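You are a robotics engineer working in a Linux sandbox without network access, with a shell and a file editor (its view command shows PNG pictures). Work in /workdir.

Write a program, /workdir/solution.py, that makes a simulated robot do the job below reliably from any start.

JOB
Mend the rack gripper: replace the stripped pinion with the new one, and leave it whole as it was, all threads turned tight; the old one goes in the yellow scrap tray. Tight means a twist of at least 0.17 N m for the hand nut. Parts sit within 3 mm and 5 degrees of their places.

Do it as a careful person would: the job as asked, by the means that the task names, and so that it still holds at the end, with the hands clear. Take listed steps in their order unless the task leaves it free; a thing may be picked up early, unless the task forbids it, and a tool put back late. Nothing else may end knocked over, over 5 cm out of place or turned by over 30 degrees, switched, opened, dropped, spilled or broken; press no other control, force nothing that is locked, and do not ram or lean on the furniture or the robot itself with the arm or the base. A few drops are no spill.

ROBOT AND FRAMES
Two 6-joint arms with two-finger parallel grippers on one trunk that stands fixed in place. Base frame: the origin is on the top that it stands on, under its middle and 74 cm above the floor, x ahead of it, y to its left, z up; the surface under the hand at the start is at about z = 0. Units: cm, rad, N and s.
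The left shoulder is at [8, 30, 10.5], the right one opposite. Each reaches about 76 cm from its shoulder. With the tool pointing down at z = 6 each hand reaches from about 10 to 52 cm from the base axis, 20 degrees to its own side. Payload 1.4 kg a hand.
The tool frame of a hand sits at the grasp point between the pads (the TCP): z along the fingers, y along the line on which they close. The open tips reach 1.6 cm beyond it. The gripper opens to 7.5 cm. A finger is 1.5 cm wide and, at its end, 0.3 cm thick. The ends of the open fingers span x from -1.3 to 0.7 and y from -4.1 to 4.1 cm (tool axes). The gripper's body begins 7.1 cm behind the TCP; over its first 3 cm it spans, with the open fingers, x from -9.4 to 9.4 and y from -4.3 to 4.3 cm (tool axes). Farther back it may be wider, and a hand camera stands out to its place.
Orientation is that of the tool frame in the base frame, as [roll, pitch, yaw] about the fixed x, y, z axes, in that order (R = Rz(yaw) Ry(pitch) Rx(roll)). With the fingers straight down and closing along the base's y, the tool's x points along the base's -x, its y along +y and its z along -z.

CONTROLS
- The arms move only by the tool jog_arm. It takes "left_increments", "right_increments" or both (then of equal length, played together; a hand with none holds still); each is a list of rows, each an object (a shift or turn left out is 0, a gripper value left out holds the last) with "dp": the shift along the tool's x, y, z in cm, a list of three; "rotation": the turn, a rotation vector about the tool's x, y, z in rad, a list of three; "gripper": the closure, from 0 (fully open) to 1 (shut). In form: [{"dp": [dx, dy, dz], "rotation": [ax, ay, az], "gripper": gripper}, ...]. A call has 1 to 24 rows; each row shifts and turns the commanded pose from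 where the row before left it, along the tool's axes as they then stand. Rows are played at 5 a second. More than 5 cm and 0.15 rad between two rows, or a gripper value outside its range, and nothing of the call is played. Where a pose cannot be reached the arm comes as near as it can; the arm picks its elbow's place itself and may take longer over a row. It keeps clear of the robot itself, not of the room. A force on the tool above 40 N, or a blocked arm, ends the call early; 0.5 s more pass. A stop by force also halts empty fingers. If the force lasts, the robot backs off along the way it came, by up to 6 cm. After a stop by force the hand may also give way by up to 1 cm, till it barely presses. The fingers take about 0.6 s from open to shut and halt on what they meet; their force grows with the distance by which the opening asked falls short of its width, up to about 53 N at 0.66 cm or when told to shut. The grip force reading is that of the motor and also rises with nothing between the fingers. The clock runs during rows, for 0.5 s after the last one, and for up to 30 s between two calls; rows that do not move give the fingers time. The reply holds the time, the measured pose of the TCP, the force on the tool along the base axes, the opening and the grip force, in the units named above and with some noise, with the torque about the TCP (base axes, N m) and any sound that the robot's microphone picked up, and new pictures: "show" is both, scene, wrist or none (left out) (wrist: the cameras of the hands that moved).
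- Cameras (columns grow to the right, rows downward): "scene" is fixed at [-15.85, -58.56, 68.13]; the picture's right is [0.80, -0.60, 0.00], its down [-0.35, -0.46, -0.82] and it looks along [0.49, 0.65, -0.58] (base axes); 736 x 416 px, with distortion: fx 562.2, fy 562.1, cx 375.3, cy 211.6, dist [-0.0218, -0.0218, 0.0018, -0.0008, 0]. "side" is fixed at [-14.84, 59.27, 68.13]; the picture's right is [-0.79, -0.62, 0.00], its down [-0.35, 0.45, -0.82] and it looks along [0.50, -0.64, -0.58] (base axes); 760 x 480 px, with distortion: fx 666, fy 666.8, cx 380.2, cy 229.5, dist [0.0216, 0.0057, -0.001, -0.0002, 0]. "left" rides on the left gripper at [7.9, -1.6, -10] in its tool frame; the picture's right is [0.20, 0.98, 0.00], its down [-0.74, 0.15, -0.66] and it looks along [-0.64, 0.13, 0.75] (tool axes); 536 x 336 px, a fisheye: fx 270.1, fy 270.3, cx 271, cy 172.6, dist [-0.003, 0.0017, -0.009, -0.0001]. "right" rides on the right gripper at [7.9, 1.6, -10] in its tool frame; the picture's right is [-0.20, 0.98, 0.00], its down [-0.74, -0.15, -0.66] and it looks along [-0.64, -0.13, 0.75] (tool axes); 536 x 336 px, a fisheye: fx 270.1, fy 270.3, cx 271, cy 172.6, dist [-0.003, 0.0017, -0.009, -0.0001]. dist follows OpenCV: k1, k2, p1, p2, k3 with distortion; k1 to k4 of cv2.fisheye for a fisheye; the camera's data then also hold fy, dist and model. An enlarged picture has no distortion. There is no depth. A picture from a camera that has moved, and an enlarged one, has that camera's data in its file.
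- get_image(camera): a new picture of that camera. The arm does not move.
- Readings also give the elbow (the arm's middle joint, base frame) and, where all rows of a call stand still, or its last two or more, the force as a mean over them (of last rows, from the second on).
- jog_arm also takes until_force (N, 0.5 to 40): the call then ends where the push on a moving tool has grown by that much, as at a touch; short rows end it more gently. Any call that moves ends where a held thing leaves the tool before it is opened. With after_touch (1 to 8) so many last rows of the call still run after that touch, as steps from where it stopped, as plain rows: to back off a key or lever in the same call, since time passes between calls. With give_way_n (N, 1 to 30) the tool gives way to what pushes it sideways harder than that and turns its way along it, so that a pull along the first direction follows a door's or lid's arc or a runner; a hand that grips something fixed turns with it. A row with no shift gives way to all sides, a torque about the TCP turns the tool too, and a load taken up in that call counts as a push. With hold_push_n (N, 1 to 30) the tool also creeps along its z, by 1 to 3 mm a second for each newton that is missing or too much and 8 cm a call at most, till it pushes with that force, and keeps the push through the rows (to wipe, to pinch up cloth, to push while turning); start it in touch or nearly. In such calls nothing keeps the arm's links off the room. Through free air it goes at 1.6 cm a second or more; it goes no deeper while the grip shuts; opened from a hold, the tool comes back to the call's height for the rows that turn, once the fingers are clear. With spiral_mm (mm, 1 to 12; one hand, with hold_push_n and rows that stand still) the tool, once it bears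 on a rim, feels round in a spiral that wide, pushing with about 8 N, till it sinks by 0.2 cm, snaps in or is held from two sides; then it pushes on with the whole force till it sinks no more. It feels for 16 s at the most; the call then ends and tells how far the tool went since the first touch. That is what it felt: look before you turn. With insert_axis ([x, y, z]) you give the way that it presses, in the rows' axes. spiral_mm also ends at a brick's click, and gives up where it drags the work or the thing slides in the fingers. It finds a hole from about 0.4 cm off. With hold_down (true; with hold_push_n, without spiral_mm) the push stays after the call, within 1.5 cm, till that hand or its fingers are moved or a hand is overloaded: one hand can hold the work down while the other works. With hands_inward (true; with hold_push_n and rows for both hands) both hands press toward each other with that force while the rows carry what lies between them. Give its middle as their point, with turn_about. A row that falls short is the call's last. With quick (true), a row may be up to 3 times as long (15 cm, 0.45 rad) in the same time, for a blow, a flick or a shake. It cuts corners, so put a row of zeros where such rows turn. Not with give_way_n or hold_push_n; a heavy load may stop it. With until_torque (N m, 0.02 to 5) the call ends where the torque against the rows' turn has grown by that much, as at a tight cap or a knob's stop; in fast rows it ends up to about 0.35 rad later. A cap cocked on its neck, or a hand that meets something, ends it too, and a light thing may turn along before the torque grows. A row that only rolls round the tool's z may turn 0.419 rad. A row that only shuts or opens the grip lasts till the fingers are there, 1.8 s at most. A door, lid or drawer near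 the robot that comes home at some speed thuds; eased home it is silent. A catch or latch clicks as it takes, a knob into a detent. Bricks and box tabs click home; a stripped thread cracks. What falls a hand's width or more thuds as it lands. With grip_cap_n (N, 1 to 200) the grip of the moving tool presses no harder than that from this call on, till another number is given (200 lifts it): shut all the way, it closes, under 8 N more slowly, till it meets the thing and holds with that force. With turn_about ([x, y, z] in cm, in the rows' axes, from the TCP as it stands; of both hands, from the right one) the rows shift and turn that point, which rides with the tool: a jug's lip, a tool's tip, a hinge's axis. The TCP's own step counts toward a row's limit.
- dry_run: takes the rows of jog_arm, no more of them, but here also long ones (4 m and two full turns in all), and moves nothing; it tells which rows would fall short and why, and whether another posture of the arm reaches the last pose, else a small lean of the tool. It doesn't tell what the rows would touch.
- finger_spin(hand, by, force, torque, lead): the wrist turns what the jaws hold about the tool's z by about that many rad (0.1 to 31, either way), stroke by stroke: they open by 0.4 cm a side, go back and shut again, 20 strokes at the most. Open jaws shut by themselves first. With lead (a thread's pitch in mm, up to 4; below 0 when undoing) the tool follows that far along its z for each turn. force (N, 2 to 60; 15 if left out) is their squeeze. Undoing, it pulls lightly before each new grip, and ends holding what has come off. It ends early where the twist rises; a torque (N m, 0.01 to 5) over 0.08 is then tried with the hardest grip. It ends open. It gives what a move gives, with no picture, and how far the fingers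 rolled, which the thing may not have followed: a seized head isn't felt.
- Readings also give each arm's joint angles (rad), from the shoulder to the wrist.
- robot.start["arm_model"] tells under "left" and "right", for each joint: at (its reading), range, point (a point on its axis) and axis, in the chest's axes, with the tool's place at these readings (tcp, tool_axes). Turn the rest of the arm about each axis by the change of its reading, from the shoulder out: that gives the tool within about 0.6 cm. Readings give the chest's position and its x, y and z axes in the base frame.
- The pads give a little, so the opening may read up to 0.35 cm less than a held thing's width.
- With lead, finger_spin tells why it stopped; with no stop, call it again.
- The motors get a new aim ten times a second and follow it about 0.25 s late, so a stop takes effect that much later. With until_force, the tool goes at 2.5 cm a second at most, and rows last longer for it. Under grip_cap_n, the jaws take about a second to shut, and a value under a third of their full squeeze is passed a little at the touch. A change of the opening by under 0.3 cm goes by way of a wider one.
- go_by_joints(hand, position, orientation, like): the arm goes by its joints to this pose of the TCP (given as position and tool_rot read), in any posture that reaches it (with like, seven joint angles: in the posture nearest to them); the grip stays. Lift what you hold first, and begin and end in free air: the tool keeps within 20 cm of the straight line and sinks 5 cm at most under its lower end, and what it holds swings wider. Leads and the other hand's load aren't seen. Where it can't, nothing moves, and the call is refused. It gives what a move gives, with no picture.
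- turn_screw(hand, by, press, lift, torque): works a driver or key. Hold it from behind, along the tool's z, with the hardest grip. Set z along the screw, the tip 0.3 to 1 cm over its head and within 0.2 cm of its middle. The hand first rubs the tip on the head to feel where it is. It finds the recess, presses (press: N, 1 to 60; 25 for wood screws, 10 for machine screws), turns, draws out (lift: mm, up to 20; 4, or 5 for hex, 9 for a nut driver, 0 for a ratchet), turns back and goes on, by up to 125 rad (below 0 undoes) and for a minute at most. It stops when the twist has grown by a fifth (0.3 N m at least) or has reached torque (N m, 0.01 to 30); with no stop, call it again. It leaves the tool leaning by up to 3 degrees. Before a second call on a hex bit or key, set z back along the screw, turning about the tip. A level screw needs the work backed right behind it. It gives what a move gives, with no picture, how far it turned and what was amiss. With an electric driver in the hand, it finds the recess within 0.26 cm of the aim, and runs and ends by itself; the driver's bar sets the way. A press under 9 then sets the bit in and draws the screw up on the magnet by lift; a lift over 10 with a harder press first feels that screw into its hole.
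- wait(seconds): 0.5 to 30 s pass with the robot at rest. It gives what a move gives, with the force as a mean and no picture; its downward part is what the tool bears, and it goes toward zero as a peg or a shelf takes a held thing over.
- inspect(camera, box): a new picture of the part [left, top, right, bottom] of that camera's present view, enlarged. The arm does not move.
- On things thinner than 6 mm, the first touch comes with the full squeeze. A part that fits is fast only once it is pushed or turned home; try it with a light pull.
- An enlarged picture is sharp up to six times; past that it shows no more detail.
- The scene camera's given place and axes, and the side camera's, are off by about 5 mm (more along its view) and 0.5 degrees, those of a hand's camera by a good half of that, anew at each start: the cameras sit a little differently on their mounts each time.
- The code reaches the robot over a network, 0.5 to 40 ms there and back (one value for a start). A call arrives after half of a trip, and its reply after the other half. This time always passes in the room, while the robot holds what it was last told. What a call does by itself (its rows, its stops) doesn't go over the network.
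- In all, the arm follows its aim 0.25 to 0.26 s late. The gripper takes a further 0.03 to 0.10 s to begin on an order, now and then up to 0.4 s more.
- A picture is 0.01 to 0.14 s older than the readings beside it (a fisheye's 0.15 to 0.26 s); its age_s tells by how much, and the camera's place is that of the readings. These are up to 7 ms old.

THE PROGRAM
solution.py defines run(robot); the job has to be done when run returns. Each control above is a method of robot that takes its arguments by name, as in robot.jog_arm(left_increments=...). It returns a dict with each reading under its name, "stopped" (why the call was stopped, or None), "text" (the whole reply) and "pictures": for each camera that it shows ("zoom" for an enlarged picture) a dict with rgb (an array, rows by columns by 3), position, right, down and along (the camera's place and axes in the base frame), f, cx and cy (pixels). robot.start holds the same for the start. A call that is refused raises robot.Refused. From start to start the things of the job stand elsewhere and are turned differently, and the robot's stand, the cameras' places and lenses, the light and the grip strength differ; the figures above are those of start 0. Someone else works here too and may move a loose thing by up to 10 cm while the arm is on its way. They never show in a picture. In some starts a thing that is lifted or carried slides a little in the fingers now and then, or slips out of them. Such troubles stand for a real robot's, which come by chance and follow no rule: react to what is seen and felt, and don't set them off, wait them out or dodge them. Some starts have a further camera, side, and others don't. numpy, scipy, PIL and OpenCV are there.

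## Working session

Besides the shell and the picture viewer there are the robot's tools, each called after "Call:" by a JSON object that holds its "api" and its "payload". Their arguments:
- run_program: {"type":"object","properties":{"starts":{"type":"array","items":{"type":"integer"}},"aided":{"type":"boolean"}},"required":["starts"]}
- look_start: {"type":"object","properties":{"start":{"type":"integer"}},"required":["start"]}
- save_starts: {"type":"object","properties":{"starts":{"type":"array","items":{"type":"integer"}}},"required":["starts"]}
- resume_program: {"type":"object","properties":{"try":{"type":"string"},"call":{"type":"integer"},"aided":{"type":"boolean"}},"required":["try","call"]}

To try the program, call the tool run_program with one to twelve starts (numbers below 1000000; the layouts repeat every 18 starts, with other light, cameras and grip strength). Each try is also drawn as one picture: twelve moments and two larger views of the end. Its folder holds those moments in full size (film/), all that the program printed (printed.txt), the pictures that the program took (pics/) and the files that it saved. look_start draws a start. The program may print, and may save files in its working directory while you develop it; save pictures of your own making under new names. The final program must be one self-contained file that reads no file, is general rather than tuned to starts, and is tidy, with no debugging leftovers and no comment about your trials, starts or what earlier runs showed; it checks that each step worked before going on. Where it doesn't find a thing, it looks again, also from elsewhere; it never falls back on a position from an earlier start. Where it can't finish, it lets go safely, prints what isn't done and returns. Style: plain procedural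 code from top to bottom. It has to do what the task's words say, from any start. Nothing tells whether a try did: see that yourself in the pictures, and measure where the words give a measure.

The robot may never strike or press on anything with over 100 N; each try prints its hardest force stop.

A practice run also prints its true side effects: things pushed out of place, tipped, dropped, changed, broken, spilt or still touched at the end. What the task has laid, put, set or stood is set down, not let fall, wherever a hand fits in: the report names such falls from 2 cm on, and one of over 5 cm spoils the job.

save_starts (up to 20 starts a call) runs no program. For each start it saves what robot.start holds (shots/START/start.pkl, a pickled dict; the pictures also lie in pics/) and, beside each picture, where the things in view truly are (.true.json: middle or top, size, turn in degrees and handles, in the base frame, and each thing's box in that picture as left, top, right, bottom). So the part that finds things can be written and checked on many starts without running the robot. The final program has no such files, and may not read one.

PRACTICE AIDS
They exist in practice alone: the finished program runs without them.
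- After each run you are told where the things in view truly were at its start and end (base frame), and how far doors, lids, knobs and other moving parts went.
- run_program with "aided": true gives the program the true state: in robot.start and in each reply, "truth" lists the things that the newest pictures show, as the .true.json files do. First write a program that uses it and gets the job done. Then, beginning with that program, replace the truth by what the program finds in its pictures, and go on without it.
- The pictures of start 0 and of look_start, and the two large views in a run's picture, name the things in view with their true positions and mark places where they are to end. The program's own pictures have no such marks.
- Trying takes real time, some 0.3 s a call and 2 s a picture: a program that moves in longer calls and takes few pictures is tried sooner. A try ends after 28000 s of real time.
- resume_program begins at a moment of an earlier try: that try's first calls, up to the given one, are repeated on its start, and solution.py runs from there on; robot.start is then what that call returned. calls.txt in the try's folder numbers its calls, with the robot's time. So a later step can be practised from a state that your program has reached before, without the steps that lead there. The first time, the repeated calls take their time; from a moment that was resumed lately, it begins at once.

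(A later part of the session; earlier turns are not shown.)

```bash
cd /workdir; grep -v "tray spot" runs/017_start1/log.txt | sed -n '1,400p' | awk '/stroke err/{n++; if(0)print; next}{print}' | cut -c1-215 | sed -n '1,175p'
```

```text
  1     2 RACKS [24.7, -3.2, 7.0] y-90 t0; [23.3, -6.8, 7.0] y90 t0
  1     2     glide left [24.98 31.5  15.  ] y-0.0 t0.0 err [0.01 0.05 0.06 0.09 0.   0.02] F[2.4, -0.8, 1.1] Mz0.04 o7.5 g0.2
  2     2 mount q1.00 [ 0.18 -0.21 -0.27 -0.12 -0.09 -0.3 ]
  3     4     glide right [ 24.98 -31.5   15.  ] y-0.0 t0.0 err [ 0.27 -0.01  0.04  0.09 -0.17  0.03] F[1.4, 0.0, -0.2] Mz-0.02 o7.5 g0.0
  4     4 mount q0.98 [ 0.39 -0.02 -0.49 -0.25  0.12  0.2 ]
  7     4 housing q0.76 [24.4 -6.8  0. ] y0.1 t0.0
 10    10     travel right [21.91 -9.93 15.5 ] y51.6 t0.0 err [ 0.13 -0.1  -0.17 -0.67 -0.02 -0.24]
 12    15     arrive right [24.4 -6.8 13. ] y120.3 t0.0 err [-0.16  0.1   0.19  0.33  0.1   0.17]
 14    21     arrive right [24.4 -6.8 13. ] y-17.2 t0.0 err [-0.02  0.07  0.12  0.14 -0.2   0.11]
 16    25     arrive right [24.4 -6.8 13. ] y51.6 t0.0 err [ 0.02  0.06 -0.2  -0.15  0.2  -0.07]
 17    25 calibrated right q0.81 [24.27 -5.74  0.  ] y-1.7 t0.0 [24.0, -5.0, 3.6] y-90 t0 [-19.02  -6.5    9.28  19.63  34.51  44.46]
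 18    29     travel right [ 23.87 -21.06  15.5 ] y26.5 t0.0 err [-0.13 -0.2  -0.07 -0.4   0.05  0.45]
 19    29 tray [ 30.22 -28.09   0.4 ] y-0.0 t0.0 [30.2, -26.9, 1.5] y-94 t0
 22    29   sight scene new pinion True q0.93 [34.84 -3.63  0.85] y2.1 t0.0 true [35.0, -2.5, 1.2] y-37 t0
 24    29   bearings q0.87 [ 0.08 -0.04  0.09  0.46 -0.18  0.02] err [-0.13 -0.2  -0.07 -0.4   0.05  0.45]
 24    29 racks [-0.01  0.02] [24.7, -3.2, 7.0] y-90 t0; [23.3, -6.8, 7.0] y90 t0
 24    29 ===== survey real 60
 26    29 spot near nut [14.8 -3.6  0. ] y-1.7 t0.0
 28    37     arrive right [20.97 -5.64  9.55] y-1.7 t0.0 err [ 0.23  0.06  0.21  0.51 -0.06 -0.28]
 29    37   bearings q0.89 [-0.21 -0.02 -0.16  0.03 -0.7   0.23] err [ 0.23  0.06  0.22  0.51 -0.06 -0.28]
 30    39     glide right [20.97 -5.64  7.8 ] y-1.7 t0.0 err [ 0.04  0.21  0.08  0.2  -0.31  0.07] F[-1.5, -0.1, 0.1] Mz0.01 o3.5 g0.0
 49   102     glide right [20.97 -5.64  9.  ] y178.7 t0.0 err [-0.26 -0.08 -0.37 -0.33  0.61  0.29] F[-1.3, 0.0, -1.7] Mz-0.01 o2.32 g49.6
 50   104     glide right [20.97 -5.64  8.4 ] y178.7 t0.0 err [-0.19  0.02  0.   -0.04  0.39  0.39] F[-0.8, 2.0, 3.0] Mz-0.01 o2.32 g50.0
 53   112     glide right [20.97 -5.64  9.  ] y178.7 t0.0 err [-0.3  -0.06 -0.37  0.25  0.39  0.27] F[-1.4, 0.2, -1.6] Mz0.0 o2.36 g43.4
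 54   113     glide right [20.97 -5.64  8.4 ] y178.7 t0.0 err [-0.27 -0.    0.11  0.36  0.4   0.38] F[-1.6, 2.0, 4.4] Mz-0.01 o2.36 g44.0
 57   121     glide right [20.97 -5.64  9.  ] y178.7 t0.0 err [-0.29 -0.07 -0.22 -0.21  0.38  0.4 ] F[-0.9, -0.3, -1.0] Mz-0.03 o2.2 g50.3
 58   122     glide right [20.97 -5.64 10.  ] y178.7 t0.0 err [-0.27 -0.2  -0.09 -0.33  0.44  0.41] F[-0.2, -0.7, -0.9] Mz-0.03 o2.2 g50.3
 59   125     travel right [14.8  -3.6   2.98] y177.3 t0.2 err [-0.2  -0.18 -0.18 -0.56  0.23 -0.13]
 60   127     glide right [14.8  -3.6   1.73] y177.3 t0.2 err [-0.03  0.02  0.28 -0.05  0.12 -0.26] F[-0.8, 0.7, 3.9] Mz-0.02 o2.2 g50.4
 61   128     glide right [14.8  -3.6   1.96] y177.3 t0.2 err [-0.06  0.02  0.08 -0.05  0.11 -0.26] F[-0.2, -0.2, 1.0] Mz-0.01 o2.2 g50.0
 63   130     glide right [14.8  -3.6   3.76] y177.3 t0.2 err [-0.09 -0.05 -0.15 -0.16  0.   -0.14] F[-0.7, -0.1, -1.1] Mz0.0 o3.2 g0.0
 64   130   sight right near nut True q0.91 [14.96 -3.55  0.16] y-5.5 t0.0 true [14.8, -3.2, 0.7] y67 t0; [27.3, -5.0, 6.6] y-90 t0
 64   130 ===== near nut real 257
 66   130 spot far nut [ 14.8 -10.    0. ] y-1.7 t0.0
 69   138     arrive right [27.57 -5.84  9.55] y-1.7 t0.0 err [ 0.18 -0.12  0.16  0.06 -0.42  0.08]
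 70   138   bearings q0.87 [ 0.09 -0.05 -0.04  0.04  0.72 -0.08] err [ 0.18 -0.12  0.16  0.06 -0.42  0.08]
 71   140     arrive right [27.57 -5.84  9.55] y-1.7 t0.0 err [ 0.04  0.03  0.08 -0.06 -0.12  0.3 ]
 72   140   bearings q0.77 [-0.01  0.02 -0.02 -0.1   0.04 -0.06] err [ 0.04  0.03  0.08 -0.06 -0.12  0.3 ]
 73   142     glide right [27.57 -5.84  7.8 ] y-1.7 t0.0 err [ 0.02  0.    0.1  -0.16 -0.13  0.24] F[-0.1, 0.5, 0.2] Mz-0.02 o3.52 g0.0
 92   206     glide right [27.57 -5.84  9.  ] y164.0 t0.0 err [-0.31  0.05 -0.58 -0.01  0.67 -0.24] F[-0.2, -0.2, -5.7] Mz-0.05 o2.38 g43.3
 93   206     glide right [27.57 -5.84  8.4 ] y164.0 t0.0 err [-0.26  0.09 -0.02  0.04  0.67 -0.01] F[-0.4, 2.5, 3.0] Mz-0.08 o2.38 g43.1
 96   215     glide right [27.57 -5.84  9.  ] y164.0 t0.0 err [-0.34  0.05 -0.26  0.2   0.33 -0.01] F[-0.4, 0.0, -1.1] Mz-0.04 o2.24 g49.1
 97   216     glide right [27.57 -5.84 10.  ] y164.0 t0.0 err [-0.29  0.06 -0.03  0.17  0.46  0.05] F[-2.7, -2.7, -1.8] Mz-0.01 o2.24 g49.6
 98   219     travel right [ 14.8  -10.     2.87] y162.3 t0.4 err [-0.2   0.14 -0.03 -0.07  0.42 -0.1 ]
 99   221     glide right [ 14.8  -10.     1.62] y162.3 t0.4 err [-0.2   0.01  0.16  0.11  0.43 -0.1 ] F[-0.6, 0.2, 5.9] Mz0.0 o2.24 g49.8
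100   222     glide right [ 14.8  -10.     1.37] y162.3 t0.4 err [-0.2   0.02  0.39  0.11  0.43 -0.1 ] F[-1.8, -0.5, 8.3] Mz0.0 o2.24 g49.9
101   223     glide right [ 14.8  -10.     1.71] y162.3 t0.4 err [-0.21  0.02  0.1   0.1   0.38 -0.05] F[0.5, 0.5, -0.5] Mz0.04 o2.24 g49.3
103   225     glide right [ 14.8  -10.     3.64] y162.3 t0.4 err [-0.13 -0.16 -0.15  0.09  0.38 -0.16] F[-0.6, 0.3, -0.8] Mz0.0 o3.24 g0.2
104   225   sight right far nut True q0.88 [ 14.98 -10.12  -0.05] y-1.7 t0.0 true [14.8, -3.2, 0.7] y67 t0; [14.9, -9.7, 0.7] y136 t0
104   225 ===== far nut real 416
106   225 spot cover [  5.2 -13.2   0. ] y-1.7 t0.0
109   234     arrive right [24.27 -5.74  9.15] y-1.7 t0.0 err [ 0.12 -0.03  0.1   0.15  0.2   0.05]
110   234   bearings q0.85 [-0.08 -0.01  0.02  0.05 -0.37 -0.08] err [ 0.12 -0.03  0.1   0.14  0.2   0.06]
111   236     glide right [24.27 -5.74  6.9 ] y-1.7 t0.0 err [ 0.01  0.    0.1   0.2  -0.17  0.03] F[0.4, 0.1, 1.0] Mz0.03 o6.54 g0.0
113   239     glide right [24.27 -5.74  9.65] y-1.7 t0.0 err [-0.14  0.02 -0.49 -0.32  0.34  0.27] F[1.6, -0.2, -1.3] Mz0.05 o5.48 g50.0
114   244     travel right [  5.19 -13.21   2.8 ] y-1.6 t0.3 err [ 0.01  0.02 -0.14 -0.36 -0.24  0.01]
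115   246     glide right [  5.19 -13.21   1.55] y-1.6 t0.3 err [-0.02  0.04  0.12 -0.07 -0.23  0.  ] F[1.0, -0.3, 2.0] Mz0.01 o5.48 g50.5
116   247     glide right [  5.19 -13.21   1.3 ] y-1.6 t0.3 err [-0.1   0.08  0.34  0.1   0.05 -0.01] F[1.4, 0.5, 5.3] Mz0.07 o5.48 g50.3
117   248     glide right [  5.19 -13.21   1.59] y-1.6 t0.3 err [ 0.01  0.11  0.19  0.44 -0.05 -0.19] F[-0.6, -0.6, -0.7] Mz-0.03 o5.48 g50.5
119   250     glide right [  5.19 -13.21   3.2 ] y-1.6 t0.3 err [-0.12 -0.14 -0.07  0.27  0.06 -0.13] F[0.0, 0.2, -2.0] Mz0.03 o6.48 g0.1
120   250   sight right cover True q0.80 [  5.1  -13.07  -0.18] y-1.7 t0.0 true [5.1, -12.9, 0.4] y-90 t0
120   250 ===== cover real 447
125   258     arrive right [24.27 -5.74  8.8 ] y-1.7 t0.0 err [-0.01 -0.08  0.08  0.02 -0.05  0.15]
126   258   bearings q0.92 [ 0.03 -0.04  0.04  0.04 -0.07 -0.  ] err [-0.01 -0.08  0.08  0.02 -0.05  0.15]
127   260     arrive right [24.27 -5.74  8.8 ] y-1.7 t0.0 err [-0.13 -0.03 -0.06  0.23  0.1   0.25]
128   260   bearings q0.91 [-0.03  0.04 -0.01  0.01 -0.05  0.  ] err [-0.13 -0.03 -0.06  0.23  0.1   0.25]
129   263     arrive right [24.27 -5.74  8.8 ] y-1.7 t0.0 err [ 0.05  0.16  0.12  0.26 -0.3  -0.26]
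130   263   bearings q0.92 [ 0.01 -0.02 -0.    0.08  0.08  0.08] err [ 0.05  0.16  0.12  0.26 -0.3  -0.26]
131   265     glide right [24.27 -5.74  7.  ] y-1.7 t0.0 err [ 0.1  -0.    0.04 -0.07  0.06 -0.17] F[-0.7, 0.2, 0.5] Mz-0.07 o2.78 g0.1
133   268     glide right [24.27 -5.74 10.8 ] y-1.7 t0.0 err [ 0.08 -0.15 -0.25 -0.47  0.17 -0.27] F[0.5, -0.9, -1.2] Mz-0.04 o1.48 g35.5
134   273     travel right [ 30.31 -28.08  10.28] y-0.2 t0.3 err [ 0.03 -0.01  0.04 -0.65  0.08  0.06]
136   276     travel right [ 28.93 -26.89   4.28] y-0.2 t0.3 err [ 0.04 -0.14  0.01 -0.33  0.07 -0.34]
137   277     glide right [ 28.93 -26.89   3.03] y-0.2 t0.3 err [-0.04 -0.06  0.1  -0.15 -0.1  -0.17] F[0.6, -0.3, 3.1] Mz-0.04 o1.48 g36.0
138   278     glide right [ 28.93 -26.89   2.78] y-0.2 t0.3 err [-0.03 -0.05  0.34 -0.15 -0.21 -0.17] F[0.2, -0.4, 5.4] Mz0.02 o1.48 g36.1
139   279     glide right [ 28.93 -26.89   3.07] y-0.2 t0.3 err [-0.1  -0.03  0.11 -0.16  0.02 -0.17] F[1.3, -0.9, 0.6] Mz0.02 o1.48 g36.0
141   282     glide right [ 28.93 -26.89   5.1 ] y-0.2 t0.3 err [-0.18 -0.08 -0.18 -0.23  0.3  -0.28] F[-0.2, 0.6, -0.5] Mz0.0 o2.48 g0.1
142   282   sight right stripped pinion True q0.78 [ 28.62 -27.     0.4 ] y1.0 t0.0 true [29.3, -26.3, 1.6] y-87 t0
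142   282 ===== scrap real 488
145   289     arrive right [34.84 -3.63  4.7 ] y2.1 t0.0 err [-0.07  0.17  0.31  0.75  0.05  0.06]
146   289   sight right new pinion True q0.95 [35.35 -3.48  0.25] y0.2 t0.0 true [35.0, -2.5, 1.2] y-37 t0
147   292     arrive right [35.35 -3.48  4.95] y0.2 t0.0 err [-0.03  0.12  0.11  0.08 -0.05  0.16]
148   292   sight right new pinion True q0.94 [35.38 -3.48  0.26] y0.3 t0.0 true [35.0, -2.5, 1.2] y-37 t0
149   294     arrive right [35.38 -3.48  4.96] y0.3 t0.0 err [-0.07 -0.04 -0.21 -0.2  -0.07 -0.06]
150   294   sight right new pinion True q0.93 [35.37 -3.47  0.21] y0.2 t0.0 true [35.0, -2.5, 1.2] y-37 t0
151   296     glide right [35.37 -3.47  3.11] y0.3 t0.0 err [ 0.03 -0.01  0.11 -0.09 -0.06 -0.01] F[-0.8, 1.1, 1.5] Mz0.02 o2.78 g0.0
153   298     glide right [35.37 -3.47  3.91] y0.3 t0.0 err [-0.19 -0.33 -0.26 -0.64  0.5   0.29] F[-1.7, -0.9, -0.5] Mz0.0 o1.48 g35.3
154   302     arrive right [24.34 -5.75  9.09] y-1.3 t0.1 err [ 0.02 -0.05 -0.06 -0.04  0.07  0.12]
155   302   bearings q0.88 [ 0.02  0.04 -0.02 -0.08  0.02 -0.07] err [ 0.02 -0.05 -0.06 -0.04  0.07  0.12]
156   302   hold True q0.95 [ 0.03 -0.02 -0.08  0.34 -0.19 -0.54] [24.28 -5.78  6.1 ] y-1.0 t0.5 true [24.1, -5.0, 7.2] y-38 t1
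157   304     glide right [24.38 -5.74  7.96] y-1.8 t0.4 err [-0.05 -0.02 -0.01  0.22  0.32  0.11] F[-0.4, 1.4, 1.0] Mz-0.01 o1.48 g35.5
158   306     glide right [24.38 -5.74  7.51] y-1.8 t0.4 err [-0.08  0.04  0.07  0.22  0.2   0.11] F[0.8, 0.3, -0.1] Mz0.01 o1.48 g35.8
159   307     glide right [24.38 -5.74  6.71] y-1.8 t0.4 err [-0.05  0.06  0.37  0.22  0.2   0.11] F[1.1, 0.7, 4.5] Mz0.0 o1.48 g35.7
159   307   press_home True [24.1, -5.0, 5.3] y-38 t0; [29.3, -26.3, 1.6] y-87 t0 [5.1, -12.9, 0.4] y-90 t0 [24.7, -3.2, 7.0] y-90 t0; [23.3, -6.8, 7.0] y90 t0
160   308     glide right [24.38 -5.74  7.03] y-1.8 t0.4 err [-0.13  0.03  0.08  0.11  0.31  0.11] F[1.1, 0.5, 0.0] Mz0.03 o1.48 g35.0
162   310     glide right [24.38 -5.74  9.  ] y-1.8 t0.4 err [-0.21 -0.08 -0.12 -0.18  0.59  0.  ] F[0.1, -0.3, -1.7] Mz-0.03 o2.48 g0.1
162   310 ===== pinion real 524
165   317     arrive right [  5.1  -13.07   3.82] y-1.7 t0.0 err [ 0.11  0.01 -0.06 -0.23 -0.11  0.11]
166   317   sight right cover True q0.82 [  5.18 -13.03  -0.17] y-2.0 t0.0 true [5.1, -12.9, 0.4] y-90 t0
167   320     glide right [  5.18 -13.03   1.58] y-2.0 t0.0 err [ 0.05  0.03 -0.06  0.    0.01  0.16] F[-0.6, -1.4, 3.0] Mz-0.02 o6.48 g0.1
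169   322     glide right [  5.18 -13.03   2.38] y-2.0 t0.0 err [-0.05 -0.22 -0.23  0.07 -0.1   0.22] F[0.1, -1.1, -2.0] Mz-0.01 o5.5 g50.9
171   328     arrive right [24.3  -5.74  9.38] y-1.5 t0.1 err [-0.02 -0.03 -0.01  0.07  0.09 -0.11]
172   328   bearings q0.88 [-0.01 -0.02  0.03 -0.05  0.03 -0.04] err [-0.02 -0.03 -0.01  0.07  0.09 -0.11]
173   328   hold True q0.83 [ 0.09  0.   -0.1  -0.88 -0.2   0.08] [24.15 -5.79  7.81] y-1.9 t0.9 true [24.0, -5.1, 8.1] y-90 t1
174   331     arrive right [24.39 -5.72  9.28] y-1.4 t0.8 err [ 0.09 -0.04 -0.01  0.1  -0.18 -0.22]
175   331   bearings q0.89 [0.   0.01 0.   0.07 0.08 0.02] err [ 0.09 -0.04 -0.01  0.1  -0.18 -0.22]
176   331   hold True q0.86 [-0.   -0.    0.01  0.06  0.03  0.04] [24.36 -5.78  7.69] y-1.9 t0.1 true [24.2, -5.0, 8.0] y-90 t0
177   333     arrive right [24.39 -5.72  9.29] y-1.4 t0.8 err [ 0.1   0.02  0.13  0.11 -0.12  0.17]
178   333   bearings q0.90 [-0.    0.   -0.01 -0.   -0.06 -0.03] err [ 0.1   0.02  0.13  0.11 -0.12  0.17]
179   333   hold True q0.81 [ 0.   -0.   -0.    0.07 -0.01  0.02] [24.36 -5.72  7.82] y-1.6 t0.2 true [24.2, -5.0, 8.2] y-90 t0
180   336     arrive right [24.39 -5.72  9.29] y-1.4 t0.7 err [-0.03 -0.06 -0.04  0.02  0.28 -0.  ]
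181   336   bearings q0.87 [ 0.01 -0.01  0.    0.07  0.05  0.04] err [-0.03 -0.06 -0.04  0.02  0.28 -0.  ]
182   336   hold True q0.83 [-0.    0.    0.   -0.09  0.03 -0.03] [24.24 -5.81  7.66] y-1.6 t0.4 true [24.1, -5.1, 8.0] y-90 t1
183   338     glide right [24.39 -5.72  8.24] y-1.4 t0.8 err [ 0.05 -0.06  0.55 -0.32 -0.18  0.32] F[1.4, 1.0, 7.1] Mz0.0 o5.5 g50.5
183   338   press_home False [24.0, -5.1, 5.3] y-38 t0; [29.3, -26.3, 1.6] y-87 t0 [24.2, -5.2, 7.6] y-90 t1 [24.7, -3.2, 7.0] y-90 t0; [23.3, -6.8, 7.0] y90 t0
184   340     glide right [24.39 -5.72  9.49] y-1.4 t0.8 err [-0.05 -0.2  -0.18 -0.61  0.21  0.15] F[0.8, -0.3, -0.1] Mz0.0 o5.5 g50.9
185   342     arrive right [24.39 -5.72  9.29] y-1.4 t0.8 err [-0.1  -0.02 -0.16 -0.14 -0.07  0.08]
186   342   bearings q0.88 [-0.02  0.02 -0.02 -0.2   0.01 -0.05] err [-0.1  -0.02 -0.16 -0.14 -0.07  0.08]
187   342   hold True q0.83 [-0.   -0.   -0.    0.04 -0.05  0.02] [24.15 -5.75  7.52] y-1.7 t0.4 true [23.9, -5.0, 7.8] y-90 t1
188   344     arrive right [24.39 -5.72  9.29] y-1.4 t0.7 err [-0.08 -0.01 -0.03 -0.05  0.2   0.24]
189   344   bearings q0.89 [-0.    0.01 -0.01  0.09 -0.   -0.02] err [-0.08 -0.01 -0.03 -0.05  0.2   0.24]
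190   344   hold True q0.83 [ 0.    0.   -0.   -0.14  0.02 -0.04] [24.18 -5.74  7.65] y-1.4 t0.3 true [24.0, -5.0, 8.0] y-90 t1
191   347     arrive right [24.39 -5.72  9.29] y-1.4 t0.9 err [-0.03  0.1   0.04  0.14 -0.09 -0.14]
192   347   bearings q0.90 [ 0.02 -0.03  0.03 -0.02  0.01  0.03] err [-0.03  0.1   0.04  0.14 -0.09 -0.14]
193   347   hold True q0.84 [-0.   -0.    0.    0.11 -0.05  0.02] [24.27 -5.68  7.77] y-1.8 t0.1 true [24.1, -4.9, 8.1] y-90 t1
194   349     glide right [24.39 -5.72  8.24] y-1.4 t0.8 err [ 0.04  0.    0.16 -0.22 -0.13 -0.13] F[-0.4, 0.0, 0.5] Mz-0.04 o5.5 g50.8
195   350     glide right [24.39 -5.72  7.54] y-1.4 t0.8 err [ 0.04 -0.06  0.17 -0.28 -0.02 -0.12] F[-0.7, 0.9, 0.2] Mz-0.02 o5.5 g50.0
196   352     glide right [24.39 -5.72  6.44] y-1.4 t0.8 err [ 0.05 -0.09  0.41 -0.23 -0.01 -0.13] F[0.6, 0.8, 3.1] Mz-0.03 o5.5 g51.0
196   352   press_home True [24.0, -5.0, 5.3] y-38 t0; [29.3, -26.3, 1.6] y-87 t0 [24.1, -5.1, 5.6] y-90 t1 [24.7, -3.2, 7.0] y-90 t0; [23.3, -6.8, 7.0] y90 t0
197   353     glide right [24.39 -5.72  6.8 ] y-1.4 t0.8 err [-0.01 -0.11  0.1  -0.34  0.04 -0.12] F[-0.7, 0.8, -0.5] Mz-0.01 o5.5 g50.7
198   354 RACKS [24.7, -3.1, 7.0] y-90 t0; [23.3, -6.8, 7.0] y90 t0
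199   355     glide right [24.39 -5.72  8.53] y-1.4 t0.8 err [ 0.01 -0.2  -0.02 -0.34  0.04 -0.12] F[-0.1, 0.7, -1.1] Mz-0.02 o6.5 g0.0
199   355 ===== cover real 606
201   361     arrive right [ 14.98 -10.12   3.55] y101.2 t0.0 err [-0.02  0.07  0.18 -0.24 -0.01  0.05]
202   361   sight right far nut True q0.95 [ 15.03 -10.15  -0.04] y-1.7 t0.0 true [14.8, -3.2, 0.7] y67 t0; [14.9, -9.7, 0.7] y136 t0
203   365     arrive right [ 15.03 -10.15   3.56] y126.8 t0.0 err [ 0.03 -0.05  0.08  0.11  0.36  0.01]
204   365   sight right far nut True q0.88 [ 14.99 -10.14  -0.05] y-1.8 t0.0 true [14.8, -3.2, 0.7] y67 t0; [14.9, -9.7, 0.7] y136 t0
205   367     glide right [ 14.99 -10.14   1.8 ] y126.8 t0.0 err [ 0.2  -0.06 -0.12  0.08 -0.41  0.12] F[0.1, 0.7, 1.0] Mz0.01 o3.6 g0.0
207   369     glide right [ 14.99 -10.14   2.6 ] y126.8 t0.0 err [ 0.14 -0.26 -0.3  -0.04 -0.45 -0.17] F[0.2, -0.2, -2.1] Mz0.01 o2.36 g51.1
208   374     arrive right [27.67 -5.99  9.4 ] y127.1 t0.5 err [ 0.03  0.03 -0.03  0.13 -0.37 -0.23]
209   374   bearings q0.70 [-0.05  0.05  0.04 -1.52 -0.74  0.29] err [ 0.03  0.03 -0.03  0.14 -0.38 -0.23]
210   374   hold True q0.83 [-0.09 -0.01 -0.05  0.2  -0.28  0.01] [27.53 -5.72  7.76] y-1.6 t1.5 true [14.8, -3.2, 0.7] y67 t0; [27.4, -4.9, 8.3] y137 t0
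211   376     arrive right [27.72 -6.06  9.34] y127.1 t0.6 err [-0.03 -0.   -0.13  0.06 -0.26  0.02]
212   376   bearings q0.70 [-0.04 -0.01  0.04 -0.22 -0.78 -0.11] err [-0.03 -0.   -0.13  0.06 -0.26  0.02]
213   376   hold True q0.84 [ 0.01  0.   -0.01  0.01  0.1   0.  ] [27.53 -5.86  7.62] y-1.8 t1.1 true [14.8, -3.2, 0.7] y67 t0; [27.4, -5.1, 8.1] y137 t1
214   378 RACKS [24.8, -3.1, 7.0] y-90 t0; [23.4, -6.8, 7.0] y90 t0
214   378     glide right [27.71 -6.06  8.28] y127.1 t0.5 err [-0.11  0.03 -0.    0.37  0.57  0.21] F[-1.7, 0.6, 2.5] Mz-0.03 o2.36 g50.4
215   380     glide right [27.71 -6.06  7.88] y127.1 t0.5 err [-0.11  0.04  0.39  0.41  0.53  0.2 ] F[0.2, 2.0, 3.9] Mz-0.06 o2.36 g50.4
215   380   press_home True [24.1, -5.0, 5.3] y-36 t0; [29.3, -26.3, 1.6] y-87 t0 [24.1, -5.1, 5.6] y-90 t0 [24.8, -3.1, 7.0] y-90 t0; [23.4, -6.8, 7.0] y90 t0
216   383 RACKS [24.7, -3.1, 7.0] y-90 t0; [23.3, -6.8, 7.0] y90 t0
218   392 RACKS [24.7, -3.1, 7.0] y-90 t0; [23.4, -6.8, 7.0] y90 t0
220   401 RACKS [24.8, -3.1, 7.0] y-90 t0; [23.4, -6.8, 7.0] y90 t0
222   407 STOPPED stopped in row 6 (right hand): the torque grew by the amount asked; the commanded pose is now the measured one
243   467 STOPPED stopped in row 12 (right hand): the torque grew by the amount asked; the commanded pose is now the measured one
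250   475     glide right [27.57 -5.84 10.31] y-19.4 t0.0 err [ 0.06 -0.24 -0.05 -0.82 -0.28  1.05] F[-0.3, 1.0, -0.5] Mz0.03 o3.56 g0.0
250   475 ===== nut real 835
252   480     arrive right [14.96 -3.55  3.76] y97.3 t0.0 err [ 0.13 -0.36  0.03 -0.43 -0.16  1.21]
253   480   sight right near nut True q0.94 [15.15 -3.68  0.14] y-6.6 t0.0 true [14.8, -3.2, 0.7] y67 t0; [27.4, -5.0, 6.6] y115 t0
254   483     arrive right [15.15 -3.68  3.74] y96.2 t0.0 err [ 0.06 -0.06  0.06  0.16 -0.12  0.46]
255   483   sight right near nut False q0.52 [15.15 -3.68  0.14] y-6.6 t0.0 true [14.8, -3.2, 0.7] y67 t0; [27.4, -5.0, 6.6] y115 t0
258   483   sight scene near nut False q0.15 [ 31.2 -10.    0. ] y-0.0 t0.0 true [27.4, -5.0, 6.6] y115 t0
259   486     travel right [13.84 -7.46 15.5 ] y70.8 t0.0 err [ 0.04 -0.21 -0.24 -0.23 -0.24 -0.45]
261   486   sight right near nut True q0.83 [15.66 -3.95 -0.05] y-0.1 t0.0 true [14.8, -3.2, 0.7] y67 t0; [27.4, -5.0, 6.6] y115 t0
263   492     arrive right [15.66 -3.95  3.6 ] y77.0 t0.0 err [-0.12  0.18  0.05  0.23  0.3   0.39]
264   492   sight right near nut True q0.91 [15.12 -3.67  0.01] y0.3 t0.0 true [14.8, -3.2, 0.7] y67 t0; [27.4, -5.0, 6.6] y115 t0
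265   494     arrive right [15.12 -3.67  3.61] y77.4 t0.0 err [-0.05  0.06 -0.06  0.21  0.09 -0.12]
266   494   sight right near nut False q0.47 [15.12 -3.67  0.01] y0.3 t0.0 true [14.8, -3.2, 0.7] y67 t0; [27.4, -5.0, 6.6] y115 t0
269   498     travel right [13.81 -7.45 15.5 ] y70.9 t0.0 err [-0.03 -0.11 -0.05 -0.38 -0.2  -0.41]
271   498   sight right near nut True q0.83 [15.59 -3.92 -0.05] y-0.2 t0.0 true [14.8, -3.2, 0.7] y67 t0; [27.4, -5.0, 6.6] y115 t0
273   503     arrive right [15.59 -3.92  3.6 ] y77.0 t0.0 err [-0.06  0.15  0.22  0.08  0.03  0.3 ]
274   503   sight right near nut True q0.93 [15.15 -3.69 -0.  ] y0.3 t0.0 true [14.8, -3.2, 0.7] y67 t0; [27.4, -5.0, 6.6] y115 t0
275   506     arrive right [15.15 -3.69  3.6 ] y77.4 t0.0 err [ 0.08  0.06  0.13  0.14 -0.23  0.1 ]
276   506   sight right near nut True q0.89 [15.14 -3.67  0.01] y0.6 t0.0 true [14.8, -3.2, 0.7] y67 t0; [27.4, -5.0, 6.6] y115 t0
277   507     glide right [15.14 -3.67  1.86] y77.4 t0.0 err [ 0.13 -0.    0.01 -0.08 -0.08  0.04] F[-0.1, 0.8, 0.0] Mz-0.01 o3.56 g0.0
279   510     glide right [15.14 -3.67  2.66] y77.4 t0.0 err [ 0.09 -0.24 -0.28 -0.86  0.16  0.05] F[0.0, -0.5, -2.0] Mz0.01 o2.32 g50.5
280   514     arrive right [20.97 -5.64  9.52] y75.2 t0.3 err [ 0.03 -0.09 -0.29 -0.08  0.38 -0.15]
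```

```bash
cd /workdir; cat runs/017_start0/log.txt | cut -c1-200; grep -v "tray spot" runs/017_start3/log.txt | cut -c1-200 | sed -n '12,200p' | grep -v "o3\.[456]" | cut -c1-170
```

```text
  1     2 RACKS [29.7, 6.8, 7.0] y-90 t0; [28.3, 3.2, 7.0] y90 t0
  1     2     glide left [24.99 31.48 15.  ] y-0.0 t0.0 err [ 0.23 -0.04  0.01  0.32 -0.11  0.09] F[1.3, -0.3, 1.0] Mz0.03 o7.5 g0.1
  2     2 mount q0.99 [-0.28  0.34  0.3  -0.19  0.19 -0.01]
  3     4     glide right [ 24.99 -31.52  15.  ] y-0.0 t0.0 err [ 0.15 -0.01  0.2  -0.03 -0.29  0.21] F[2.0, -0.3, 1.1] Mz-0.01 o7.5 g0.1
  4     4 mount q0.93 [ 0.28 -0.04 -0.39  0.35  0.07  0.04]
  6     4 ===== error real 12
 19    26     arrive right [24. -2. 13.] y57.3 t0.0 err [-0.04 -0.11 -0.17 -0.09  0.37 -0.08]
 20    26 calibrated right q0.80 [23.97 -0.56  0.  ] y-1.8 t0.0 [24.0, 0.0, 3.6] y-90 t0 [-23.2   -3.66  13.34  26.26 -15.57  -7.9 ]
 22    26   bearings q0.78 [-0.02  0.01 -0.01 -0.22  0.14 -0.12] err [-0.04 -0.11 -0.17 -0.09  0.37 -0.08]
 22    26 racks [-0.01  0.  ] [24.7, 1.8, 7.0] y-90 t0; [23.3, -1.8, 7.0] y90 t0
 22    26 ===== survey real 53
 24    26 spot near nut [13.2 -0.4  0. ] y-1.8 t0.0
 26    33     arrive right [20.67 -0.46  9.55] y-1.8 t0.0 err [ 0.15  0.08  0.1   0.15 -0.45  0.05]
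 27    33   bearings q0.86 [-0.02 -0.02 -0.02  0.62 -0.59  0.23] err [ 0.16  0.08  0.1   0.15 -0.45  0.04]
 28    35     arrive right [20.67 -0.46  9.55] y-1.8 t0.0 err [-0.17 -0.09 -0.08  0.13  0.18  0.24]
 29    35   bearings q0.82 [ 0.05  0.04 -0.01 -0.11 -0.17 -0.09] err [-0.17 -0.09 -0.08  0.13  0.18  0.24]
 32    42     stroke err [-0.1  -0.09  0.22 -0.32 -0.05 -0.51] F[-0.9, 2.0, 2.3] Mz-0.04 o2.35 g58.9 [20.7, 0.0, 6.7] y149 t0; [27.3, 0.0, 6.6] y-90 t0
 34    50     stroke err [-0.06 -0.09  0.13 -0.43  0.06 -0.06] F[0.5, 2.2, 3.0] Mz-0.07 o2.21 g58.9 [20.7, 0.0, 6.7] y28 t0; [27.3, 0.0, 6.6] y-90 t0
 36    57     stroke err [-0.12 -0.09  0.03 -0.27  0.07 -0.46] F[-1.7, 1.1, 4.6] Mz0.06 o2.35 g49.4 [20.7, 0.0, 6.8] y-95 t0; [27.3, 0.0, 6.6] y-90 t0
 38    64     stroke err [-0.09 -0.09  0.14 -0.15  0.08 -0.17] F[-2.1, 2.1, 2.7] Mz-0.09 o2.38 g50.2 [20.7, 0.0, 6.9] y144 t0; [27.3, 0.0, 6.6] y-90 t0
 40    71     stroke err [-0.15 -0.09  0.11 -0.15  0.08  0.06] F[-0.6, 4.4, 2.1] Mz-0.07 o2.21 g58.1 [20.7, 0.0, 6.9] y27 t0; [27.3, 0.0, 6.6] y-90 t0
 42    78     stroke err [-0.13 -0.09  0.1  -0.03 -0.15 -0.28] F[-1.1, 1.2, 3.1] Mz-0.06 o2.35 g58.7 [20.7, 0.0, 7.0] y-94 t0; [27.3, 0.0, 6.6] y-90 t0
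 44    85     stroke err [-0.11 -0.08  0.02 -0.33  0.12 -0.46] F[-1.5, -0.9, 2.2] Mz-0.07 o2.38 g50.6 [20.7, 0.0, 7.1] y144 t0; [27.3, 0.0, 6.6] y-90 t0
 46    93     stroke err [-0.08 -0.06  0.11 -0.56  0.05 -0.63] F[-1.2, 0.3, 2.8] Mz-0.03 o2.24 g58.0 [20.7, 0.0, 7.1] y25 t0; [27.3, 0.0, 6.6] y-90 t0
 48   100     stroke err [-0.13 -0.1   0.11 -0.1   0.08 -0.34] F[-1.2, 3.4, 3.0] Mz-0.05 o2.3 g59.2 [20.7, 0.0, 7.2] y-99 t0; [27.3, 0.0, 6.6] y-90 t0
 49   101     glide right [20.67 -0.46  9.  ] y-176.1 t0.0 err [-0.13 -0.16 -0.46 -0.15  0.14  0.17] F[-1.1, -0.4, -3.2] Mz0.01 o2.3 g58.7
 50   102     glide right [20.67 -0.46  8.4 ] y-176.1 t0.0 err [-0.13 -0.11  0.09 -0.03  0.15  0.17] F[-1.1, 1.3, 2.9] Mz0.0 o2.3 g58.6
 52   109     stroke err [-0.03 -0.06  0.13 -0.26 -0.04 -0.28] F[0.1, 2.1, 1.8] Mz0.0 o2.38 g59.5 [20.7, 0.0, 7.2] y139 t1; [27.3, 0.0, 6.6] y-90 t0
 53   110     glide right [20.67 -0.46  9.  ] y-176.1 t0.0 err [-0.07 -0.16 -0.29 -0.38  0.01 -0.17] F[-1.0, 0.0, -1.5] Mz-0.04 o2.38 g59.6
 54   111     glide right [20.67 -0.46  8.4 ] y-176.1 t0.0 err [-0.04 -0.11  0.09 -0.09  0.08 -0.28] F[0.5, 0.9, 1.3] Mz-0.02 o2.38 g59.6
 56   118     stroke err [-0.09 -0.07  0.12 -0.28  0.24 -0.35] F[0.5, 3.2, 0.6] Mz0.0 o2.27 g58.9 [20.7, 0.0, 7.2] y21 t2; [27.3, 0.0, 6.6] y-90 t0
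 57   119     glide right [20.67 -0.46  9.  ] y-176.1 t0.0 err [-0.12 -0.16 -0.31 -0.27  0.25 -0.17] F[-1.3, -0.4, -1.8] Mz-0.05 o2.27 g58.6
 58   120     glide right [20.67 -0.46  8.4 ] y-176.1 t0.0 err [-0.09 -0.09  0.07  0.01  0.26 -0.17] F[-1.1, 1.4, 3.7] Mz-0.02 o2.27 g59.1
 60   127     stroke err [-0.14 -0.07  0.21  0.01  0.14 -0.46] F[-0.7, 1.3, 3.1] Mz-0.05 o2.27 g59.7 [20.7, 0.0, 7.2] y-102 t1; [27.3, 0.0, 6.6] y-90 t0
 61   128     glide right [20.67 -0.46  9.  ] y-176.1 t0.0 err [-0.17 -0.17 -0.16 -0.39  0.23 -0.29] F[-0.5, -0.6, -1.9] Mz-0.02 o2.24 g58.2
 62   129     glide right [20.67 -0.46  8.4 ] y-176.1 t0.0 err [-0.17 -0.09  0.22  0.01  0.14 -0.23] F[-0.2, 1.1, 3.4] Mz-0.06 o2.24 g57.6
 64   136     stroke err [-0.04 -0.04  0.21  0.04 -0.32 -0.44] F[0.1, 1.5, 2.0] Mz-0.06 o2.38 g49.9 [20.7, 0.0, 7.2] y134 t1; [27.3, 0.0, 6.6] y-90 t0
 65   137     glide right [20.67 -0.46  9.  ] y-176.1 t0.0 err [-0.09 -0.15 -0.2  -0.14 -0.27 -0.39] F[-0.7, -0.2, -1.6] Mz-0.01 o2.38 g49.3
 66   138     glide right [20.67 -0.46  8.4 ] y-176.1 t0.0 err [-0.07 -0.08  0.17  0.15 -0.25 -0.33] F[0.5, 0.9, 2.0] Mz-0.02 o2.38 g49.3
 68   145     stroke err [-0.13 -0.04  0.03 -0.27  0.06 -0.57] F[-0.1, 1.1, 1.0] Mz-0.02 o2.35 g59.0 [20.7, 0.1, 7.2] y14 t2; [27.3, 0.0, 6.6] y-90 t0
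 69   147     glide right [20.67 -0.46  9.  ] y-176.1 t0.0 err [-0.16 -0.15 -0.23 -0.27  0.01 -0.34] F[-0.3, 0.5, -0.7] Mz-0.02 o2.35 g59.5
 70   148     glide right [20.67 -0.46 10.  ] y-176.1 t0.0 err [-0.17 -0.3  -0.26 -0.57  0.22 -0.4 ] F[0.6, 0.2, -0.4] Mz-0.02 o2.35 g59.3
 71   152     travel right [13.2  -0.4   2.88] y104.4 t0.3 err [-0.07 -0.03  0.   -0.1  -0.1  -0.41]
 72   153     glide right [13.2  -0.4   1.63] y104.4 t0.3 err [-0.12 -0.1   0.28 -0.1  -0.1  -0.41] F[0.7, 0.2, 3.5] Mz0.0 o2.35 g59.4
 73   154     glide right [13.2  -0.4   1.86] y104.4 t0.3 err [-0.14 -0.13  0.09 -0.18 -0.01 -0.41] F[0.8, 0.1, 0.6] Mz0.01 o2.35 g59.1
 75   156     glide right [13.2  -0.4   3.77] y104.4 t0.3 err [-0.16 -0.39 -0.21 -0.72  0.04 -0.4 ] F[1.2, 0.1, -1.0] Mz0.03 o3.33 g0.0
 76   156   sight right near nut True q0.90 [13.16 -0.6   0.17] y-81.9 t0.0 true [13.4, -0.3, 0.7] y-66 t0; [27.3, 0.0, 6.6] y-90 t0
 76   156 ===== near nut real 317
 78   156 spot far nut [13.2 -6.8  0. ] y-1.8 t0.0
 80   163     arrive right [27.27 -0.66  9.55] y-1.8 t0.0 err [ 0.06 -0.02 -0.04 -0.08  0.09  0.03]
 81   163   bearings q0.84 [ 0.04 -0.18 -0.02  0.15  0.51  0.11] err [ 0.06 -0.02 -0.04 -0.08  0.09  0.03]
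 82   166     arrive right [27.27 -0.66  9.55] y-1.8 t0.0 err [ 0.1  -0.04 -0.09 -0.27 -0.19 -0.08]
 83   166   bearings q0.79 [ 0.01 -0.02  0.01  0.02 -0.01  0.08] err [ 0.1  -0.04 -0.09 -0.27 -0.19 -0.08]
 86   172     stroke err [-0.2  -0.08  0.06  0.15  0.14 -0.52] F[-0.1, 1.0, 2.4] Mz-0.06 o2.21 g57.1 [13.4, -0.3, 0.7] y-66 t0; [27.3, 0.0, 6.7] y150 t0
 88   180     stroke err [-0.08 -0.12  0.13  0.02  0.09 -0.81] F[-1.4, -0.9, 3.6] Mz-0.08 o2.32 g48.6 [13.4, -0.3, 0.7] y-66 t0; [27.3, 0.0, 6.7] y28 t0
 90   187     stroke err [-0.11 -0.08  0.14  0.02  0.09 -0.92] F[1.7, 2.2, 2.8] Mz-0.06 o2.38 g51.2 [13.4, -0.3, 0.7] y-66 t0; [27.3, 0.0, 6.8] y-94 t0
 92   194     stroke err [-0.   -0.09  0.04 -0.01  0.22 -0.76] F[1.8, 3.4, 0.5] Mz-0.05 o2.27 g59.0 [13.4, -0.3, 0.7] y-66 t0; [27.3, 0.0, 6.9] y146 t0
 94   201     stroke err [-0.05 -0.08  0.03 -0.15  0.   -0.52] F[0.3, 0.7, 1.6] Mz0.01 o2.24 g58.6 [13.4, -0.3, 0.7] y-66 t0; [27.3, 0.0, 6.9] y22 t0
 96   209 RACKS [24.7, 1.8, 7.0] y-90 t0; [23.4, -1.8, 7.0] y90 t0
 96   209     stroke err [-0.01 -0.08  0.01 -0.25  0.24 -0.82] F[-0.4, 0.3, 0.5] Mz-0.07 o2.38 g49.2 [13.4, -0.3, 0.7] y-66 t0; [27.4, 0.0, 7.0] y-101 t0
 98   216     stroke err [-0.07 -0.07  0.12 -0.15  0.17 -1.04] F[-1.5, -0.6, 1.8] Mz-0.05 o2.35 g59.1 [13.4, -0.3, 0.7] y-66 t0; [27.4, 0.0, 7.1] y137 t0
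100   223     stroke err [ 0.04 -0.06  0.13 -0.07 -0.29 -0.51] F[0.9, -0.4, 0.6] Mz-0.03 o2.21 g58.2 [13.4, -0.3, 0.7] y-66 t0; [27.4, 0.0, 7.1] y17 t0
102   230     stroke err [-0.05 -0.06  0.04 -0.13 -0.13 -1.04] F[-0.2, 0.7, 2.1] Mz-0.05 o2.32 g48.5 [13.4, -0.3, 0.7] y-66 t0; [27.4, 0.0, 7.2] y-107 t0
103   231     glide right [27.27 -0.66  9.  ] y174.4 t0.0 err [-0.08 -0.16 -0.52 -0.43  0.04 -0.36] F[0.5, -0.2, -5.2] Mz-0.05 o2.32 g48.5
104   232     glide right [27.27 -0.66  8.4 ] y174.4 t0.0 err [-0.06 -0.07  0.04 -0.22 -0.1  -0.24] F[0.2, 0.7, 2.2] Mz0.0 o2.32 g47.8
106   239     stroke err [ 0.03 -0.06  0.01  0.28 -0.22 -0.51] F[1.2, 1.9, 2.1] Mz-0.02 o2.38 g50.8 [13.4, -0.3, 0.7] y-66 t0; [27.3, 0.1, 7.2] y132 t0
107   240     glide right [27.27 -0.66  9.  ] y174.4 t0.0 err [-0.03 -0.2  -0.3   0.12 -0.2  -0.4 ] F[-0.7, 0.7, -1.9] Mz-0.05 o2.38 g50.7
108   242     glide right [27.27 -0.66 10.  ] y174.4 t0.0 err [-0.03 -0.18 -0.18 -0.25  0.03 -0.07] F[-0.9, -0.4, -1.3] Mz0.0 o2.38 g50.6
109   245     travel right [13.2  -6.8   2.86] y95.0 t0.4 err [-0.12  0.04  0.02  0.2  -0.01 -0.32]
110   247     glide right [13.2  -6.8   1.61] y95.0 t0.4 err [-0.15  0.06  0.18  0.26 -0.01 -0.32] F[0.7, -0.1, 3.9] Mz0.01 o2.38 g50.7
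111   248     glide right [13.2  -6.8   1.74] y95.0 t0.4 err [-0.15  0.03  0.07  0.2  -0.01 -0.32] F[-0.3, 0.0, 0.7] Mz0.01 o2.38 g51.0
113   251     glide right [13.2  -6.8   3.65] y95.0 t0.4 err [-0.21 -0.23 -0.07 -0.32  0.07 -0.25] F[0.5, -0.6, -1.1] Mz0.01 o3.39 g0.1
114   251   sight right far nut False q0.55 [13.05 -6.77 -0.05] y-79.2 t0.0 true [13.4, -0.3, 0.7] y-66 t0; [13.3, -6.2, 0.7] y52 t0
114   251 ===== error real 461
```

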